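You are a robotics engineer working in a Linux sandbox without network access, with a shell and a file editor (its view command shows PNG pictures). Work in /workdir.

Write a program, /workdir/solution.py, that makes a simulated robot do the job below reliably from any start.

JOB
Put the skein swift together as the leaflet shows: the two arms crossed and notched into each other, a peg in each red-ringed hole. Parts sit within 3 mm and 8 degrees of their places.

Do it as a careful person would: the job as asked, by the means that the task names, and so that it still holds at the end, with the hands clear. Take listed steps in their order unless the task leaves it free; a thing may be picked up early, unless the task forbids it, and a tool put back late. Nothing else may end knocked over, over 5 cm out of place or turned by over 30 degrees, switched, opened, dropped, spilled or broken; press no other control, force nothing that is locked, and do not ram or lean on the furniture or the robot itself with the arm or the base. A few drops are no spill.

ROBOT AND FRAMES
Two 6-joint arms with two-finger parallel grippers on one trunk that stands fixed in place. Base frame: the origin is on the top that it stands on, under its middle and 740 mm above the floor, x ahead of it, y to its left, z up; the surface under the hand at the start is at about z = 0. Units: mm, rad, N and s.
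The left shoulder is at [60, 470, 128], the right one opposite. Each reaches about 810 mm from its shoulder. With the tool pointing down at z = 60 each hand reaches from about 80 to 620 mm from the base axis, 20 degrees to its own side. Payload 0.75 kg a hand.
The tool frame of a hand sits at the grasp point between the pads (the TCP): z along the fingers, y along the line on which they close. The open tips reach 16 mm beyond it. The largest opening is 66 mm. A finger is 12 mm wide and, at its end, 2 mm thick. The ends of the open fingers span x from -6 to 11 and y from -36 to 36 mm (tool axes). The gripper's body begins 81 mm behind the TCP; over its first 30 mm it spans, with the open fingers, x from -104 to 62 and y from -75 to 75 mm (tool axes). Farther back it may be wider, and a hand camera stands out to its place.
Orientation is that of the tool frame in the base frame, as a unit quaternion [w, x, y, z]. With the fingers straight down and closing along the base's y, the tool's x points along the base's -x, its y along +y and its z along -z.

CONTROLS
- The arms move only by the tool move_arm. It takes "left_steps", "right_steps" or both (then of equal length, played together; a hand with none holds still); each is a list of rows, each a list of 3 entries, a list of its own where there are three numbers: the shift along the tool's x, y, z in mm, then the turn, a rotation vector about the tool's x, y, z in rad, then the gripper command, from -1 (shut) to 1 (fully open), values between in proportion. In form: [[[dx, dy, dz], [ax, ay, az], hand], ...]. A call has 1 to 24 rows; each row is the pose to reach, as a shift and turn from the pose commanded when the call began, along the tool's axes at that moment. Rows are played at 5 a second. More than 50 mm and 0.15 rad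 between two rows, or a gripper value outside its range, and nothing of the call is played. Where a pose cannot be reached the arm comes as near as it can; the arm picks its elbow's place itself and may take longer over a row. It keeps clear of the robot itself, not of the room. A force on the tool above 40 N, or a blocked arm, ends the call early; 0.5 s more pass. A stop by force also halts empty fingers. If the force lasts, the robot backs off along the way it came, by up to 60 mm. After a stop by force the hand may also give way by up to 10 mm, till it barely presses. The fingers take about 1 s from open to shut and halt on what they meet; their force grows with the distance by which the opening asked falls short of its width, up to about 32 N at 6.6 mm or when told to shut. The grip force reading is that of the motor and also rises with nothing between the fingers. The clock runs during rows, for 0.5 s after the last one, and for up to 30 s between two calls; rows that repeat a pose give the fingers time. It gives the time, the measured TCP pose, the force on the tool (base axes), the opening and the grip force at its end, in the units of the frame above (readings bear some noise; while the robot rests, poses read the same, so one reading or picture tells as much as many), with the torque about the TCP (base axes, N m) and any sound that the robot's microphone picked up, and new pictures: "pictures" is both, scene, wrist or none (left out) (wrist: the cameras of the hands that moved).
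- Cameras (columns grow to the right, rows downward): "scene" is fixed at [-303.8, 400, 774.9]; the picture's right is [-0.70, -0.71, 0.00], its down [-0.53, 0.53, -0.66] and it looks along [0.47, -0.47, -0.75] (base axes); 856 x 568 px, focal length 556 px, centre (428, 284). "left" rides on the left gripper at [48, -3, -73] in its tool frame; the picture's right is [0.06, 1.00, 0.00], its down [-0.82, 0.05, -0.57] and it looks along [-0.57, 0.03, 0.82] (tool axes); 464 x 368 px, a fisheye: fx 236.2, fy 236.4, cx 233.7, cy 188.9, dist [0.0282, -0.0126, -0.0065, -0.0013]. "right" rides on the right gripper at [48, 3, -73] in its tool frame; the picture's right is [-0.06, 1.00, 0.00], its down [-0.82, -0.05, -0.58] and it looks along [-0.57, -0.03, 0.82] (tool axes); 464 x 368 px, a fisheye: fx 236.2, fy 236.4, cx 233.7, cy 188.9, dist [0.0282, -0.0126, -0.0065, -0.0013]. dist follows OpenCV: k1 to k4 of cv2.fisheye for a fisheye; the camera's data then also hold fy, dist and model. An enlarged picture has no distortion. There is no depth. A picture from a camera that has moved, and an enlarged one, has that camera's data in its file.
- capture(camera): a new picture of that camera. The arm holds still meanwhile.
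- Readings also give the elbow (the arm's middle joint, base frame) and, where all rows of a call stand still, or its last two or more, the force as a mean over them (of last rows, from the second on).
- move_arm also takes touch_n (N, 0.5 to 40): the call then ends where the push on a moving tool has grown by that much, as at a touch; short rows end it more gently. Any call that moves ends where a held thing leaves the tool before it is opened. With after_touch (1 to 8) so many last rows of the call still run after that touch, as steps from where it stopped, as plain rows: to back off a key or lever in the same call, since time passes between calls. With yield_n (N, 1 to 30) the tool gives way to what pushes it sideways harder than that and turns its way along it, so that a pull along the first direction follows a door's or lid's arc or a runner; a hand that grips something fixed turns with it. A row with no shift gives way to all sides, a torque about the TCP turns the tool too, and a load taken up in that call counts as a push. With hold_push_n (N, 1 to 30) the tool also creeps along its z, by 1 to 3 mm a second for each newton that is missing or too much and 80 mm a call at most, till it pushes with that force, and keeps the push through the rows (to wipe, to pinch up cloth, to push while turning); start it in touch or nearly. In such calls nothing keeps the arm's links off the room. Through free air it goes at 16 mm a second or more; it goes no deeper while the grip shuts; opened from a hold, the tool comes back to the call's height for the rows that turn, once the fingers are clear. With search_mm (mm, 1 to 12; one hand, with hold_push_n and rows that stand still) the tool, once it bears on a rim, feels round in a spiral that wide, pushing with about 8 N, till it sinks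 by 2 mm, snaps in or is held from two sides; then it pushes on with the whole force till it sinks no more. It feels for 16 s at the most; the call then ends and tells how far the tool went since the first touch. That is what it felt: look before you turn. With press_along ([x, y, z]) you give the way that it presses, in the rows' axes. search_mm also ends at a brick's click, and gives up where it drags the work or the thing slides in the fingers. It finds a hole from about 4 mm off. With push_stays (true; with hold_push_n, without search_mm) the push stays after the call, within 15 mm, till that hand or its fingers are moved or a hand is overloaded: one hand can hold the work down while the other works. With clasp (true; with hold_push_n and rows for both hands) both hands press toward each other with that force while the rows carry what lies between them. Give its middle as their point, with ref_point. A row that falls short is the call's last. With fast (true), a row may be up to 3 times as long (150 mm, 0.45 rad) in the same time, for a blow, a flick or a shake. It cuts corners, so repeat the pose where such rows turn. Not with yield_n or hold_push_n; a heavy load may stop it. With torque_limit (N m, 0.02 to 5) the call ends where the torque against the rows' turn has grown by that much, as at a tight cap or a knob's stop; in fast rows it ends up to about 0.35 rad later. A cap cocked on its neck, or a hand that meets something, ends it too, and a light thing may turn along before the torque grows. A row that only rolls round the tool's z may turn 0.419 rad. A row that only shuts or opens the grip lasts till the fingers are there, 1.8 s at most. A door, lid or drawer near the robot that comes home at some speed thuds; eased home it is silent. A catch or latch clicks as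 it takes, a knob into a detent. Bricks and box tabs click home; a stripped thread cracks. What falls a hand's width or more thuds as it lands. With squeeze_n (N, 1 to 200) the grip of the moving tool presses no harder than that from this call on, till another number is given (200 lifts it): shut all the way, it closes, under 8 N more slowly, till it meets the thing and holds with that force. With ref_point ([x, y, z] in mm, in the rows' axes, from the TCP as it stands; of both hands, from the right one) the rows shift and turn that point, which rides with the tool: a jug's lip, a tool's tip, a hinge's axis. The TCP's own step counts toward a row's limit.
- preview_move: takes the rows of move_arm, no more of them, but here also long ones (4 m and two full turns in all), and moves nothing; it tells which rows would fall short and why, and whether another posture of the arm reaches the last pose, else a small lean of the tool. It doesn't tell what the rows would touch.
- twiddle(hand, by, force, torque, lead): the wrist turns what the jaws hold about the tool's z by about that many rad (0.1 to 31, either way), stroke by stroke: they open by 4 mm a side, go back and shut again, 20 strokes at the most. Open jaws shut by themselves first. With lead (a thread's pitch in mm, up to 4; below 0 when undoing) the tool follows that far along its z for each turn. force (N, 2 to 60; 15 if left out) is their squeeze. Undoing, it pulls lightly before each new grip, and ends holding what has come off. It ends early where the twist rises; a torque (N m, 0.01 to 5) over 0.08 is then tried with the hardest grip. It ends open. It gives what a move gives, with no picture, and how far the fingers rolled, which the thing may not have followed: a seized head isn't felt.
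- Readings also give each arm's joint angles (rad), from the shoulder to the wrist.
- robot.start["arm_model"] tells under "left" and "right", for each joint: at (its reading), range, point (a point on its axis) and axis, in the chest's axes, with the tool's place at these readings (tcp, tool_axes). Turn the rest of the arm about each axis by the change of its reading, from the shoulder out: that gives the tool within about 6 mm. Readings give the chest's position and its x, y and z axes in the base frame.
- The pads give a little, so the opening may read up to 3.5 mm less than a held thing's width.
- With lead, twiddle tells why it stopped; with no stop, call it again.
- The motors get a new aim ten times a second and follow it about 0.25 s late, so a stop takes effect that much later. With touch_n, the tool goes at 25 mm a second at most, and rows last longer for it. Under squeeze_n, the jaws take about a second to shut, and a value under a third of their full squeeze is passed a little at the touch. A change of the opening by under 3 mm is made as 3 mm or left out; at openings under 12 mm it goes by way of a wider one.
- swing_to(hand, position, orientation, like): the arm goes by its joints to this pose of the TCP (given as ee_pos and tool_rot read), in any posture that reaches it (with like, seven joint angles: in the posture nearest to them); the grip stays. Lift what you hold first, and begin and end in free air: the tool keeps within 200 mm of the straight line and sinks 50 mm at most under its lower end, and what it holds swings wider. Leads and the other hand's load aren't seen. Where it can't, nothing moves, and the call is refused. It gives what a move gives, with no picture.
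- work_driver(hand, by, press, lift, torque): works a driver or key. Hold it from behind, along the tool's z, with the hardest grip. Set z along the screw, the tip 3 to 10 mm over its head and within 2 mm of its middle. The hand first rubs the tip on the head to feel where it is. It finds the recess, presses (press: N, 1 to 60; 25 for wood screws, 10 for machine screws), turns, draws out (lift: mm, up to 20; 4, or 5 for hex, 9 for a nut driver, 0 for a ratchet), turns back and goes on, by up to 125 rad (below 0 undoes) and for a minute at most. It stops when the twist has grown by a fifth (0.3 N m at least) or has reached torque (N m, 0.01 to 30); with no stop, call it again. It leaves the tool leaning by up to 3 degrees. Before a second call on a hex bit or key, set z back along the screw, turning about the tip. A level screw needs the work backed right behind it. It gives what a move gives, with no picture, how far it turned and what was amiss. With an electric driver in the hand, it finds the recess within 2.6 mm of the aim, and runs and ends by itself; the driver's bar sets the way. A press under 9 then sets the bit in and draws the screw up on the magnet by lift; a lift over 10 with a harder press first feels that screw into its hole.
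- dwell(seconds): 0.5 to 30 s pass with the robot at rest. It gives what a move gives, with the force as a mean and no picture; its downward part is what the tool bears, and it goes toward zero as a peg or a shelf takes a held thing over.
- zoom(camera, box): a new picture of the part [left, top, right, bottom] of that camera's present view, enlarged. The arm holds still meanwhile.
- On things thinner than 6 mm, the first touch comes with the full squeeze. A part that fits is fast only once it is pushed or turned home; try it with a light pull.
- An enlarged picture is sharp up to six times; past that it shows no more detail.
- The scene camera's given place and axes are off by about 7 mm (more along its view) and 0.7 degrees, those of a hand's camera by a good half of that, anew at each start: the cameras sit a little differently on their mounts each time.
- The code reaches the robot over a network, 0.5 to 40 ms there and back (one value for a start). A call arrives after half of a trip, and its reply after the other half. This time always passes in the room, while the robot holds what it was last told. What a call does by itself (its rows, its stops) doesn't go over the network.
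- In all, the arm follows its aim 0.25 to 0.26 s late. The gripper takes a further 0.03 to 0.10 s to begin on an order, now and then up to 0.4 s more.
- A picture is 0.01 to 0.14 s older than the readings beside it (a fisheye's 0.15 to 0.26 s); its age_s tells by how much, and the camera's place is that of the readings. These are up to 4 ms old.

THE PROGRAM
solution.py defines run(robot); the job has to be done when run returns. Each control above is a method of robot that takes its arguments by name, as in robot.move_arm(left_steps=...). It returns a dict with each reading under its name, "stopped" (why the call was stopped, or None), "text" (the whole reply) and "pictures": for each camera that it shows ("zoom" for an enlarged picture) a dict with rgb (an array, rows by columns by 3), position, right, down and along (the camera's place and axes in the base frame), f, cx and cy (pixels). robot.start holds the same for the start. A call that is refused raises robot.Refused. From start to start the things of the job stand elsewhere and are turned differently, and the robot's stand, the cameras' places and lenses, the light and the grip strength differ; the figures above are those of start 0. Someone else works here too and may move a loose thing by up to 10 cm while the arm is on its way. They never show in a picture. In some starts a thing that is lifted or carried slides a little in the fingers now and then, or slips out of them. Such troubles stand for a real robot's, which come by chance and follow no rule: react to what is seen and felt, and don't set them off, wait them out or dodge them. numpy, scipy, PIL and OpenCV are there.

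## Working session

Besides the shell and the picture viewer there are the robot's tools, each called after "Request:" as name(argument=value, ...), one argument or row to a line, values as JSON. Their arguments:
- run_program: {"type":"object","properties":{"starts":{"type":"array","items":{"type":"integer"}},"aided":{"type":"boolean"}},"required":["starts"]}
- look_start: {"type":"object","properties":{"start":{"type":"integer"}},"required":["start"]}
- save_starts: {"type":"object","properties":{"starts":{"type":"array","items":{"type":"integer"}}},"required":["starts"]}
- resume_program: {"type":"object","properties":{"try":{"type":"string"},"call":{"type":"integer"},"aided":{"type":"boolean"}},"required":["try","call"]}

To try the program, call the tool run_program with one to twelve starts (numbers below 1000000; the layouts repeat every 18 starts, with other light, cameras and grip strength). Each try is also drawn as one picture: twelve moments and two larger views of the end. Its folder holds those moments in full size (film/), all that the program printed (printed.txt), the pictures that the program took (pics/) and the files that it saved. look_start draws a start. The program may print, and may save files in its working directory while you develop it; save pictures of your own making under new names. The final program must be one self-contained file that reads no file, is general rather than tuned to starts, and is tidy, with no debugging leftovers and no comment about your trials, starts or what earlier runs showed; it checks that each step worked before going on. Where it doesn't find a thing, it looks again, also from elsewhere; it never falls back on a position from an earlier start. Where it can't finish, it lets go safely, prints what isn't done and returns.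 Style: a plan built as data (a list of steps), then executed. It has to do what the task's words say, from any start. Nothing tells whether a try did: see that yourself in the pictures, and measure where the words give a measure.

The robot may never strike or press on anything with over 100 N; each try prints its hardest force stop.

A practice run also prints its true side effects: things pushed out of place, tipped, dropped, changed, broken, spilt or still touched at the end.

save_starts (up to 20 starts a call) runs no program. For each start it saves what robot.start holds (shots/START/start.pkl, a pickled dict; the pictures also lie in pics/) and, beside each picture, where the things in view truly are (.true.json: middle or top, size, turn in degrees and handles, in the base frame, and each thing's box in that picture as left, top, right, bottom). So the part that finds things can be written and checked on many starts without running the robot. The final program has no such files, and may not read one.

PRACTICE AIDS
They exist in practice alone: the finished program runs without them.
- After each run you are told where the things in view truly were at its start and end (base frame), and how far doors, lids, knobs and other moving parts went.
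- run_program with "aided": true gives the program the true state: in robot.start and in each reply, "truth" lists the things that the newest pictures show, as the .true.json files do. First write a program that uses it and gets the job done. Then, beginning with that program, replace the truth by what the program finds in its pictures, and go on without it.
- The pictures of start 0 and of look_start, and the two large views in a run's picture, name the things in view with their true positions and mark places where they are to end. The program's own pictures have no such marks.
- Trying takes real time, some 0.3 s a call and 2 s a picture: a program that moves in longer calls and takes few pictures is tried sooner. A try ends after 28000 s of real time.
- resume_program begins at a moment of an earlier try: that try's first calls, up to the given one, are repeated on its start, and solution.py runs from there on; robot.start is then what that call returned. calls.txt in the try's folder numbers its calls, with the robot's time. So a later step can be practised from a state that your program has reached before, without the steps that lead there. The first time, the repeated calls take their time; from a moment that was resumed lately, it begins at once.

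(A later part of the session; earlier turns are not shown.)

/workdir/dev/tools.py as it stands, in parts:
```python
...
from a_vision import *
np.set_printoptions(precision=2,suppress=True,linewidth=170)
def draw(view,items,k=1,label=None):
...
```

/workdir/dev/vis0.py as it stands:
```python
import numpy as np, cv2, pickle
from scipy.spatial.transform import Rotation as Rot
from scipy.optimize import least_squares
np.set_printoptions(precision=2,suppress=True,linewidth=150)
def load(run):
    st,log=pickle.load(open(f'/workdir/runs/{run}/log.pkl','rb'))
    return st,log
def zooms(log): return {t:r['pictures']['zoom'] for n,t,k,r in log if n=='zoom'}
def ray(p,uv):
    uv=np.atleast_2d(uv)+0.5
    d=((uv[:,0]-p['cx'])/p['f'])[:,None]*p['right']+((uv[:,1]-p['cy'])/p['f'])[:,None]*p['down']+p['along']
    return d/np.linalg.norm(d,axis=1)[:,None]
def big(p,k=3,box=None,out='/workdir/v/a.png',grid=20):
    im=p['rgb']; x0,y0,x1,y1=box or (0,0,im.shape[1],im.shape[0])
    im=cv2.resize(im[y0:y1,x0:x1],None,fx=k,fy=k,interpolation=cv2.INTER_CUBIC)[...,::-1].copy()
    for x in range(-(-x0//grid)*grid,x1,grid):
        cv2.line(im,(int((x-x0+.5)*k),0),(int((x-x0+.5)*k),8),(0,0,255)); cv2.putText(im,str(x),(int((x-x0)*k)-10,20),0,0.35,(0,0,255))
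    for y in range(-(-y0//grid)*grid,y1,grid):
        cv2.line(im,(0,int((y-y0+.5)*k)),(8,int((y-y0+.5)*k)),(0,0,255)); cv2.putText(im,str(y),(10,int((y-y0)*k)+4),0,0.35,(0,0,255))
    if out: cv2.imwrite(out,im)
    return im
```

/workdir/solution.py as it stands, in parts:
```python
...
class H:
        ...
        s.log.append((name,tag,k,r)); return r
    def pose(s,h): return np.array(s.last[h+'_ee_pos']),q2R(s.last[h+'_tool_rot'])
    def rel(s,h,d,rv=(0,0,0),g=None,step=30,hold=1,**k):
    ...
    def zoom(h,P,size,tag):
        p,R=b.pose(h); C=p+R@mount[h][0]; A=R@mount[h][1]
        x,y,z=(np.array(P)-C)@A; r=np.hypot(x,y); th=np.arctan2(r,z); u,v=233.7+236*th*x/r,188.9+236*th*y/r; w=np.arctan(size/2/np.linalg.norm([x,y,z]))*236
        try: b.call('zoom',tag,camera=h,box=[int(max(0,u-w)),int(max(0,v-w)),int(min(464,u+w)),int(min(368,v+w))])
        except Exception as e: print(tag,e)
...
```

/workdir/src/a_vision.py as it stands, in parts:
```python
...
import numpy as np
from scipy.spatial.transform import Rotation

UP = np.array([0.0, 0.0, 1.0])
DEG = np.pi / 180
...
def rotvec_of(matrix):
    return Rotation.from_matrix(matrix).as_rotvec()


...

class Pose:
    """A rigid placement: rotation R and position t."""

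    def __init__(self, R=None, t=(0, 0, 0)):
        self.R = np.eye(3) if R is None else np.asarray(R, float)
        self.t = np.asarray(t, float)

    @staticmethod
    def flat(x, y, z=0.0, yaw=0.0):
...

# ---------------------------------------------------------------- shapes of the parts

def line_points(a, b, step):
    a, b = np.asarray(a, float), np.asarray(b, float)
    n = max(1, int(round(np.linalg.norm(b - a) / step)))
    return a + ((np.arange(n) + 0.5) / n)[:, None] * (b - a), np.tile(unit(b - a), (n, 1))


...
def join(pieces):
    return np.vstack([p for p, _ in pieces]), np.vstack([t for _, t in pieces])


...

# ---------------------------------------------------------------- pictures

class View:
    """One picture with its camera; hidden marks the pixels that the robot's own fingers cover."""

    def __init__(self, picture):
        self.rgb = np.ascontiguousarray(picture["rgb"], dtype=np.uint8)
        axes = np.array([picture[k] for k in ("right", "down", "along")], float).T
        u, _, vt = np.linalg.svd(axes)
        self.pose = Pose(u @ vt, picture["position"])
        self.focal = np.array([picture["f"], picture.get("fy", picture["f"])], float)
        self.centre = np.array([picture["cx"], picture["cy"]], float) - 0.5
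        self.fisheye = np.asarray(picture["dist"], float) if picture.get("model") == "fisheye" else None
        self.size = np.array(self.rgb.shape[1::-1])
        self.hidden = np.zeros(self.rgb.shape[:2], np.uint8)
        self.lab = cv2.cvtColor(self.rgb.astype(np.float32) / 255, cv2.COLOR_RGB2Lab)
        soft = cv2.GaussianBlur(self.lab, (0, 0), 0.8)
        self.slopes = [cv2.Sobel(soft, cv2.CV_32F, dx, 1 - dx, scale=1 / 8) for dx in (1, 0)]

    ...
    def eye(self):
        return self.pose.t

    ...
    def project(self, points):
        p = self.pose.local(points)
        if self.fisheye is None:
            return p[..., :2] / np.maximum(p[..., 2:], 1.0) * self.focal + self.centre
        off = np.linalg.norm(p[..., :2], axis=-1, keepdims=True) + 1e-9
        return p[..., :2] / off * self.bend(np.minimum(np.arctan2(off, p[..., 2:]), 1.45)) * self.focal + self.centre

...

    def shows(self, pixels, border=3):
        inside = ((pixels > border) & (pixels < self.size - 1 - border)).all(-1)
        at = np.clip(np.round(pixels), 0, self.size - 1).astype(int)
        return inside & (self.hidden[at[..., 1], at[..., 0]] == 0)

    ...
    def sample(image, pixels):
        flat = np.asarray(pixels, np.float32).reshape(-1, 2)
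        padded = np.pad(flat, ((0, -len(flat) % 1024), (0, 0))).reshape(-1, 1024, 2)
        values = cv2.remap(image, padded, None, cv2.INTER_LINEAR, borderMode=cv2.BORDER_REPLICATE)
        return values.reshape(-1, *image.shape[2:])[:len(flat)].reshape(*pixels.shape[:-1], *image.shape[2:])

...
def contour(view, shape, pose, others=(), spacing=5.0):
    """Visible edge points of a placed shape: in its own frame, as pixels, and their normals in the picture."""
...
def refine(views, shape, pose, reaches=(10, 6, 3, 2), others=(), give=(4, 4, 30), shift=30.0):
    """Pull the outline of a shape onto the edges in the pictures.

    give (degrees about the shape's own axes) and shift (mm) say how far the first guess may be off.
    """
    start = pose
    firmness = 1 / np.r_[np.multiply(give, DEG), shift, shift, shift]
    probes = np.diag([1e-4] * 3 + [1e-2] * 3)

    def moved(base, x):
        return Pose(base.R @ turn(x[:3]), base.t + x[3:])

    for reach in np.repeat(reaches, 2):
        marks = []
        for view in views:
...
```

View /workdir/v/a.png

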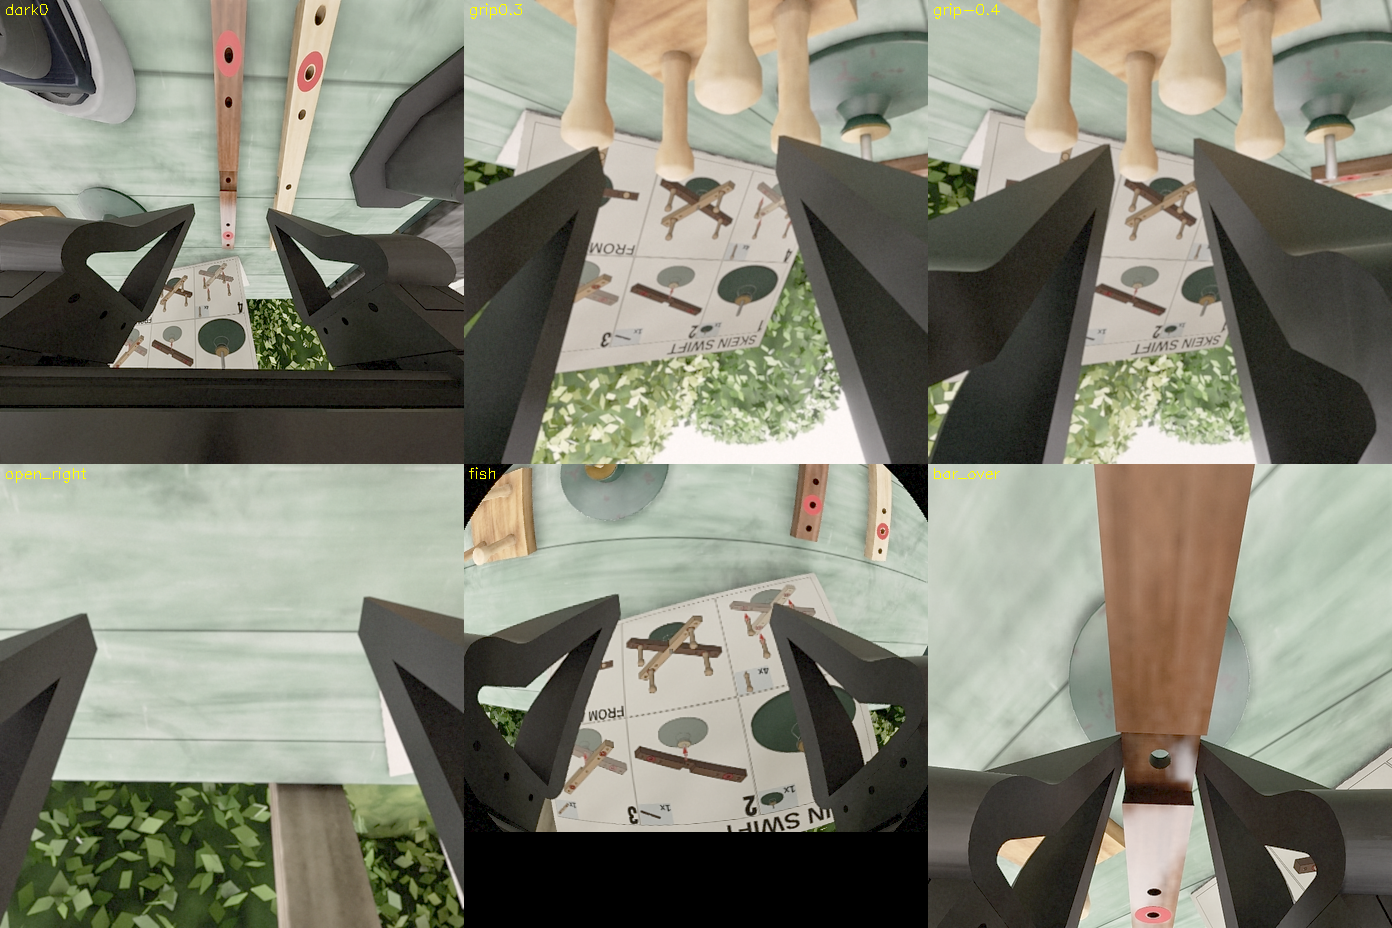

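```bash
cd /workdir && python3 - <<'E'
import re
s=open('src/a_vision.py').read()
old=s[s.index('class Pose:'):s.index('# ---------------------------------------------------------------- shapes of the parts')]
new='''def about(axis, angles):
    """Rotations about the x, y or z axis (0, 1, 2), one for each angle."""
    angles = np.asarray(angles, float)
    i, j = (axis + 1) % 3, (axis + 2) % 3
    R = np.zeros(angles.shape + (3, 3))
    R[..., axis, axis] = 1
    R[..., i, i] = R[..., j, j] = np.cos(angles)
    R[..., j, i] = np.sin(angles)
    R[..., i, j] = -R[..., j, i]
    return R


class Pose:
    """A rigid placement with rotation R and position t, or a stack of such placements."""

    def __init__(self, R=None, t=(0, 0, 0)):
        self.R = np.eye(3) if R is None else np.asarray(R, float)
        self.t = np.asarray(t, float) + np.zeros(self.R.shape[:-1])

    @staticmethod
    def flat(x, y, z=0.0, yaw=0.0):
        return Pose(about(2, yaw), (x, y, z))

    def __call__(self, points):
        points = np.asarray(points, float)
        if self.R.ndim == 2:
            return points @ self.R.T + self.t
        return points @ self.R.swapaxes(-1, -2) + self.t[..., None, :]

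    def __matmul__(self, other):
        return Pose(self.R @ other.R, (self.R @ other.t[..., None])[..., 0] + self.t)

    def __getitem__(self, index):
        return Pose(self.R[index], self.t[index])

    def inv(self):
        return Pose(self.R.T, -self.R.T @ self.t)

    def local(self, points):
        return (np.asarray(points, float) - self.t) @ self.R

    def shifted(self, by):
        return Pose(self.R, self.t + by)

    def turned(self, R, pivot):
        return Pose(R @ self.R, pivot + R @ (self.t - pivot))

    @property
    def axis(self):
        return self.R[..., 2]

    @property
    def yaw(self):
        return np.arctan2(self.R[1, 0], self.R[0, 0])


'''
s=s.replace(old,new)
s=s.replace('''class View:
    """One picture with its camera; hidden marks the pixels that the robot's own fingers cover."""

    def __init__(self, picture):
        self.rgb = np.ascontiguousarray(picture["rgb"], dtype=np.uint8)
        axes = np.array([picture[k] for k in ("right", "down", "along")], float).T
        u, _, vt = np.linalg.svd(axes)
        self.pose = Pose(u @ vt, picture["position"])
''','''def camera_pose(picture):
    u, _, vt = np.linalg.svd(np.array([picture[k] for k in ("right", "down", "along")], float).T)
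    return Pose(u @ vt, picture["position"])


class View:
    """One picture with its camera; hidden marks the pixels that the robot itself covers."""

    def __init__(self, picture):
        self.rgb = np.ascontiguousarray(picture["rgb"], dtype=np.uint8)
        self.pose = camera_pose(picture)
''')
s=s.replace('''    def shows(self, pixels, border=3):''','''    def hide(self, polygon):
        """Mark what lies behind a closed polygon in space."""
        border = np.vstack([np.linspace(a, b, 12) for a, b in zip(polygon, np.roll(polygon, -1, 0))])
        pixels = np.round(np.clip(self.project(border), -2e4, 2e4)).astype(np.int32)
        cv2.fillPoly(self.hidden, [pixels], 1)
        cv2.polylines(self.hidden, [pixels], True, 1, 7)

    def box_round(self, points):
        """The picture's part that holds these points, as a box to zoom on."""
        pixels = self.project(points)
        low, high = np.clip(pixels.min(0), 0, self.size - 40), np.clip(pixels.max(0), 40, self.size)
        middle, half = (low + high) / 2, np.maximum((high - low) / 2, 20)
        return [int(round(v)) for v in np.r_[np.maximum(middle - half, 0), np.minimum(middle + half, self.size)]]

    def shows(self, pixels, border=3):''')
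s=s.replace("from scipy.spatial.transform import Rotation\n","from scipy.optimize import least_squares\nfrom scipy.spatial.transform import Rotation\n")
s=s.replace("firmness = 1 / np.r_[np.multiply(give, DEG), shift, shift, shift]","firmness = 1 / np.r_[np.multiply(give, DEG), shift * np.ones(3)]")
open('src/a_vision.py','w').write(s)
E
cat > src/b_robot.py <<'E'


# ---------------------------------------------------------------- the arms

ELBOW, FOREARM, HAND_LENGTH = np.array([60.0, 0.0, 300.0]), 300.0, 199.8
JOINT_LOW = np.array([-3.0, -1.78, 0.1, -3.0, 0.15, -3.0])
JOINT_HIGH = np.array([3.0, 1.19, 3.0, 3.0, 2.15, 3.0])
DEAD_BAND = np.array([0.0025, 0.010, 0.007, 0.004, 0.004, 0.004])
OFFSET_SPREAD = np.array([0.6, 0.6, 0.6, 2.0, 1.2, 2.5]) * DEG
WAIST, SHOULDER, WRIST_PITCH, WRIST_ROLL = 0, 1, 4, 5
FULL_OPENING = 66.0
FINGER_EDGE = np.array([(18.0, 18.3, -28.5), (8.9, 0, 15.6), (-1.6, 0, 15.7), (-10.7, 2.1, -15.5)])
FINGER_ROOT = np.array([(-25.0, 4, -72), (-25, 150, -72), (26, 150, -44), (26, 28, -42)])
RAIL = np.array([(-10.0, -200, -69), (-10, 200, -69), (-10, 200, -105), (-10, -200, -105)])


class Trouble(Exception):
    """Something did not go as intended; the step may be tried again."""


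class Fingers(Shape):
    """The edges of both fingers that the hand's own camera sees, placed by a pose in the tool frame."""

    def __init__(self, opening, frame):
        self.lines = [frame.local((FINGER_EDGE + (0, opening / 2, 0)) * (1, side, 1))[::side] for side in (1, -1)]

    def outline(self, eye, step):
        return join([line_points(a, b, 1.0) for line in self.lines for a, b in zip(line, line[1:])])


class Hand:
    """One arm with its gripper and camera.

    Joint angles q are true ones: the motors' readings plus offsets that are learnt from what the camera sees.
    """

    def __init__(self, robot, side):
        start = robot.start
        self.robot, self.side, self.sign = robot, side, 1 if side == "left" else -1
        self.shoulder = Pose(np.transpose(start["chest axes"]), start["chest position"])((60.0, 470.0 * self.sign, 0))
        self.read(start)
        self.aim, self.sag, self.offsets = self.reading.copy(), np.zeros(6), np.zeros(6)
        self.opening = FULL_OPENING
        self.lens = View(start["pictures"][side])
        self.mount = self.given_mount = self.forward(self.reading).inv() @ self.lens.pose
        self.sightings = []
        self.held = None

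    # -- kinematics

    def links(self, q):
        """Poses of the upper arm, the forearm and the tool, for one posture or a stack of them."""
        q = np.moveaxis(q, -1, 0)
        upper = Pose(about(2, q[0]) @ about(1, q[1]), self.shoulder)
        fore = upper @ Pose(about(1, q[2]), ELBOW)
        wrist = fore @ Pose(about(2, q[3]) @ about(1, q[4]) @ about(2, q[5]), FOREARM * UP)
        return upper, fore, wrist @ Pose(None, HAND_LENGTH * UP)

    def forward(self, q):
        return self.links(q)[2]

    def inverse(self, tool):
        """Elbow-up postures for tool poses; out of reach, the stretched arm points at them."""
        x, y, z = np.moveaxis(tool.t - HAND_LENGTH * tool.axis - self.shoulder, -1, 0)
        upper, crank = np.linalg.norm(ELBOW), np.arctan2(ELBOW[0], ELBOW[2])
        waist, slope, span = np.arctan2(y, x), np.arctan2(np.hypot(x, y), z), np.sqrt(x * x + y * y + z * z)
        rise = slope - np.arccos(np.clip((upper ** 2 + span ** 2 - FOREARM ** 2) / (2 * upper * span), -1, 1)) - crank
        fall = slope + np.arccos(np.clip((FOREARM ** 2 + span ** 2 - upper ** 2) / (2 * FOREARM * span), -1, 1))
        M = (about(2, waist) @ about(1, fall)).swapaxes(-1, -2) @ tool.R
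        return np.stack([waist, rise, fall - rise, np.arctan2(M[..., 1, 2], M[..., 0, 2]),
                         np.arccos(np.clip(M[..., 2, 2], -1, 1)), np.arctan2(M[..., 2, 1], -M[..., 2, 0])], -1)

    @property
    def q(self):
        return self.reading + self.offsets

    @property
    def tool(self):
        return self.forward(self.q)

    # -- moving

    def read(self, reply):
        w, x, y, z = reply[self.side + "_tool_rot"]
        self.reading = self.inverse(Pose(Rotation.from_quat([x, y, z, w]).as_matrix(), reply[self.side + "_ee_pos"]))
        self.width = reply[self.side + "_width"]

    def play(self, aims, **options):
        """Send joint aims to the arm, as rows of tool poses."""
        for first in range(0, len(aims), 24):
            batch = aims[first:first + 24]
            steps = self.forward(self.aim).inv() @ self.forward(batch)
            grip = float(2 * self.opening / FULL_OPENING - 1)
            rows = [[t.tolist(), turning.tolist(), grip] for t, turning in zip(steps.t, rotvec_of(steps.R))]
            reply = self.robot.move_arm(**{self.side + "_steps": rows}, **options)
            self.read(reply)
            self.aim = self.reading.copy() if reply["stopped"] else batch[-1]
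            if reply["stopped"]:
                self.sag[:] = 0
                raise Trouble(f"the {self.side} arm was stopped: {reply['stopped']}")

    def move(self, q, pace=28.0, **options):
        """Go straight through joint space to q, at most pace mm a row, allowing for the joints' friction."""
        change = q - self.q
        way = np.where(np.abs(change) > 0.0008, np.sign(change), 0)
        goal = np.where(way != 0, q - self.offsets + self.sag + way * DEAD_BAND, self.aim)
        start, before = np.where(way != 0, goal - change, self.aim), self.reading
        course = self.forward(np.linspace(start, goal, 17))
        speed = max(np.linalg.norm(np.diff(course.t, axis=0), axis=1).max() / pace,
                    np.linalg.norm(rotvec_of(course.R[:-1].swapaxes(1, 2) @ course.R[1:]), axis=1).max() / (pace / 240))
        strides = np.ones(int(np.ceil(16 * speed)) + 2)
        strides[[0, -1]] = 0.4
        share = np.r_[np.cumsum(strides) / strides.sum(), 1]
        self.play(start + share[:, None] * (goal - start), **options)
        followed = (self.reading - before) * way > 0.004
        self.sag[followed] = (self.aim - self.reading - way * DEAD_BAND)[followed]

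    def settle(self, q, pace=28.0):
        """Move to q, then make up for what the soft joints fell short."""
        self.move(q, pace)
        for _ in range(2):
            if np.linalg.norm(self.tool.t - self.forward(q).t) > 2.0:
                self.move(np.where(np.abs(q - self.q) > 0.4 * DEAD_BAND, q, self.q), pace)

    def grip(self, opening):
        self.opening = opening
        self.play(np.tile(self.aim, (4, 1)))

    # -- seeing

    def look(self, points=None):
        """A new picture of the hand's camera: the whole view, or enlarged round the given points."""
        if points is None:
            picture = self.robot.capture(camera=self.side)["pictures"][self.side]
        else:
            self.lens.pose = self.tool @ self.mount
            picture = self.robot.zoom(camera=self.side, box=self.lens.box_round(points))["pictures"]["zoom"]
        view = View(picture)
        self.reading = self.inverse(view.pose @ self.given_mount.inv())
        tool = self.tool
        view.pose = tool @ self.mount
        view.hide(tool(RAIL))
        for side in (1, -1):
            view.hide(tool((np.vstack([FINGER_EDGE, FINGER_ROOT]) + (0, self.width / 2, 0)) * (1, side, 1)))
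        return view

    def find_mount(self):
        """Learn how the camera truly sits on the hand from where the open fingers show in its picture."""
        views = [self.lens, View(self.robot.capture(camera=self.side)["pictures"][self.side])]
        fingers = Fingers(FULL_OPENING, self.given_mount)
        shifts = np.array(list(itertools.product(np.arange(-10, 10.1, 1.0), repeat=3)))
        darker_inside = 0
        for view in views:
            view.pose = Pose()
            points, _, normals = contour(view, fingers, Pose())
            pixels = view.project(points[::2] + shifts[:, None])
            inside, outside = (view.sample(view.lab[..., 0], pixels + k * normals[::2]) for k in (-2, 2))
            darker_inside += np.tanh((outside - inside) / 15).mean(1)
        fit = refine(views, fingers, Pose(None, shifts[darker_inside.argmax()]), (3, 2, 2), give=(0.25,) * 3, shift=4.0)
        if fit.support > 0.5:
            self.mount = self.given_mount @ fit.pose.inv()
        return fit.support > 0.5

    def learn(self, name, pose, tilt_error, anchor=None):
        """Improve the joint offsets from a thing seen to stand at pose; returns that pose as corrected by them.

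        Things stand level on the table, mostly stay where they were, and anchor is where the scene camera has them.
        """
        seen = self.tool.inv() @ pose
        earlier = [i for i, sighting in enumerate(self.sightings) if sighting[0] == name]
        self.sightings.append((name, self.reading, seen.R, seen.t, tilt_error, (earlier or [len(self.sightings)])[-1],
                               np.full(4, np.nan) if anchor is None or earlier else anchor))
        readings, R, t, tilt_errors, last, anchors = (np.array(column) for column in list(zip(*self.sightings))[1:])

        def misses(offsets):
            poses = self.forward(readings + offsets) @ Pose(R, t)
            place = poses.t[:, :2]
            heading = np.cross(poses.R[:, :2, 0], anchors[:, 2:])
            return np.nan_to_num(np.c_[poses.t[:, 2] / 2.0, poses.R[:, 2, :2] / (tilt_errors * DEG), (place - place[last]) / 1.5,
                                       (place - anchors[:, :2]) / 14.0, heading / (1.0 * DEG)]).ravel()

        for loss in ("soft_l1", "cauchy"):
            self.offsets = least_squares(lambda x: np.r_[misses(x), x / OFFSET_SPREAD], self.offsets, loss=loss, f_scale=2.0,
                                         x_scale=0.01, max_nfev=15).x
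        return self.tool @ seen
E
cat > dev/build.sh <<'E'
#!/bin/bash
# usage: build.sh [extra files]  -> solution.py
cd /workdir; cat src/*.py "$@" > solution.py; python3 -m py_compile solution.py && wc -l solution.py
E
chmod +x dev/build.sh
cat > dev/e5.py <<'E'

import pickle
np.set_printoptions(precision=1,suppress=True,linewidth=170)
def run(robot):
    H=[Hand(robot,s) for s in ('left','right')]; out={}
    def look(h,a,far=0): return np.array([-h.sign*a*DEG,-0.15+0.3*far,1.3-0.35*far,0,2.05,0])
    def rep(h,q,tag): print(h.side,tag,'err',(h.q-q)*1e3,'sag',h.sag*1e3,'tcp',h.tool.t)
    for h in H:
        q=h.q.copy()
        while h.forward(q).t[2]<350: q[1]-=0.02
        h.move(q); rep(h,q,'up'); q=look(h,0); h.move(q); rep(h,q,'park')
    out['scene']=robot.capture(camera='scene')['pictures']['scene']
    for h in H:
        q=look(h,65); h.move(q); rep(h,q,'look'); print(h.find_mount(),(h.given_mount.inv()@h.mount).t)
        for k,(a,far) in enumerate(((65,0),(35,1),(85,1))):
            q=look(h,a,far); h.move(q); rep(h,q,'look'); r0=h.reading
            v=h.look(); print('  pic-read',(h.reading-r0)*1e3); out[h.side,k]=dict(rgb=v.rgb,position=v.pose.t,right=v.pose.R[:,0],down=v.pose.R[:,1],along=v.pose.R[:,2],hidden=v.hidden,q=h.reading,**{k:robot.start['pictures'][h.side][k] for k in ('f','fy','cx','cy','dist','model')})
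        q=look(h,0); h.move(q); rep(h,q,'park')
    pickle.dump(out,open('views.pkl','wb'))
E
dev/build.sh dev/e5.py
cat > dev/lib.py <<'E'
import glob,sys,time,pickle,json
for f in sorted(glob.glob('/workdir/src/*.py')): exec(compile(open(f).read(),f,'exec'))
_t=open('/workdir/dev/tools.py').read(); exec(_t[_t.index('np.set_printoptions'):])
class Fake:
    Refused=RuntimeError
    def __init__(s,st): s.start=st
    def capture(s,camera): return s.start
E
python3 - <<'E'
exec(open('/workdir/dev/lib.py').read())
for s in range(18):
    st,T=start(s); out=[]
    for side in ('left','right'):
        h=Hand(Fake(st),side); t=time.time(); ok=h.find_mount(); t=time.time()-t
        q=h.q.copy()
        while h.forward(q).t[2]<350: q[1]-=0.02
        z=h.forward(np.linspace(q,[0,-.15,1.3,0,2.05,0],20)).t[:,2].min()
        out+=[ok,h.mount.t-h.given_mount.t,round(t,2),round(z)]
    print(s,*out)
E
```

```text
616 solution.py
0 False [0. 0. 0.] 0.44 357 False [0. 0. 0.] 0.31 353
1 False [0. 0. 0.] 0.31 351 False [0. 0. 0.] 0.31 350
2 False [0. 0. 0.] 0.3 350 False [0. 0. 0.] 0.29 355
3 False [0. 0. 0.] 0.3 350 False [0. 0. 0.] 0.31 355
4 False [0. 0. 0.] 0.33 357 False [0. 0. 0.] 0.28 350
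5 False [0. 0. 0.] 0.35 353 False [0. 0. 0.] 0.33 353
6 False [0. 0. 0.] 0.31 354 False [0. 0. 0.] 0.35 354
7 False [0. 0. 0.] 0.3 352 False [0. 0. 0.] 0.29 355
8 False [0. 0. 0.] 0.29 353 False [0. 0. 0.] 0.27 353
9 False [0. 0. 0.] 0.39 356 False [0. 0. 0.] 0.32 351
10 False [0. 0. 0.] 0.27 356 False [0. 0. 0.] 0.29 352
11 False [0. 0. 0.] 0.29 352 False [0. 0. 0.] 0.3 354
12 False [0. 0. 0.] 0.32 353 False [0. 0. 0.] 0.33 351
13 False [0. 0. 0.] 0.31 351 False [0. 0. 0.] 0.3 353
14 False [0. 0. 0.] 0.31 350 False [0. 0. 0.] 0.3 352
15 False [0. 0. 0.] 0.29 354 False [0. 0. 0.] 0.32 351
16 False [0. 0. 0.] 0.29 351 False [0. 0. 0.] 0.36 355
17 False [0. 0. 0.] 0.3 350 False [0. 0. 0.] 0.3 355
```

```bash
cd /workdir && sed -i 's/pixels + k \* normals\[::2\]) for k in (-2, 2))/pixels + k * normals[::2]) for k in (2, -2))/' src/b_robot.py && python3 - <<'E'
exec(open('/workdir/dev/lib.py').read())
for s in range(18):
    st,T=start(s); out=[]
    for side in ('left','right'):
        h=Hand(Fake(st),side); t=time.time(); ok=h.find_mount(); t=time.time()-t
        out+=[ok,h.mount.t-h.given_mount.t,np.degrees(rotvec_of(h.mount.R@h.given_mount.R.T))]
    print(s,*out)
E
dev/build.sh dev/e5.py
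```

```text
0 True [-2.52  0.44 -1.47] [ 0.02 -0.43  0.06] True [-2.68  2.64  5.21] [-0.1  -0.39  0.04]
1 True [-1.72 -2.67  6.19] [-0.26  0.2   0.28] True [ 4.25  2.62 -3.64] [-0.05  0.36 -0.03]
2 True [-2.81 -0.92  0.22] [-0.28 -0.27  0.4 ] True [-2.27  0.35  3.58] [-0.09 -0.31  0.33]
3 True [-4.28 -1.88  2.86] [-0.23 -0.01  0.31] True [-2.58  3.52 -3.78] [ 0.05 -0.32 -0.19]
4 True [ 1.38 -1.7   0.48] [ 0.05  0.23 -0.2 ] True [ 1.5   2.07 -9.38] [-0.08 -0.12  0.24]
5 True [ 3.24 -1.16 -0.47] [ 0.07  0.32 -0.18] True [2.38 3.97 3.12] [-0.16  0.18  0.16]
6 True [-1.63  0.98  1.86] [-0.01 -0.05 -0.14] True [ 4.13  1.99 -5.9 ] [ 0.05  0.37 -0.03]
7 True [ 0.68  2.27 -1.09] [ 0.11  0.17 -0.33] True [-0.42 -0.1  -2.17] [-0.07 -0.08  0.14]
8 True [ 1.73 -1.1  -2.73] [-0.24 -0.18  0.38] True [-0.26  1.35  0.62] [-0.03 -0.11  0.21]
9 True [-0.56 -3.04  2.59] [ 0.12 -0.02 -0.2 ] True [-5.36  0.53  7.77] [ 0.06  0.08 -0.1 ]
10 True [ 1.27 -6.52  7.62] [ 0.02  0.09 -0.07] True [0.74 2.83 2.54] [-0.25  0.21  0.35]
11 True [ 5.43  0.6  -0.55] [-0.15  0.19 -0.07] True [ 0.77  4.37 -2.56] [-0.11 -0.14  0.25]
12 True [ 1.76 -4.86 -1.7 ] [-0.32 -0.14  0.25] True [ 0.42 -0.42 -4.11] [-0.02 -0.03  0.19]
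13 True [ 2.23 -4.29 -4.88] [ 0.41 -0.02 -0.79] True [-6.07  1.25  4.51] [-0.07 -0.06  0.09]
14 True [-1.58 -2.55 -1.78] [-0.17  0.11  0.25] True [-1.52 -0.38  1.97] [-0.05  0.01  0.23]
15 True [ 1.81 -0.99 -0.28] [ 0.24  0.2  -0.17] True [ 2.85  1.13 -4.18] [ 0.04  0.02 -0.01]
16 True [-1.49 -4.32  1.21] [ 0.24  0.04 -0.09] True [-4.15  0.31  9.41] [ 0.03 -0.18 -0.14]
17 True [ 1.7  -0.25 -0.26] [-0.01  0.02 -0.04] True [2.1  0.71 0.03] [-0.04  0.14 -0.04]
616 solution.py
```

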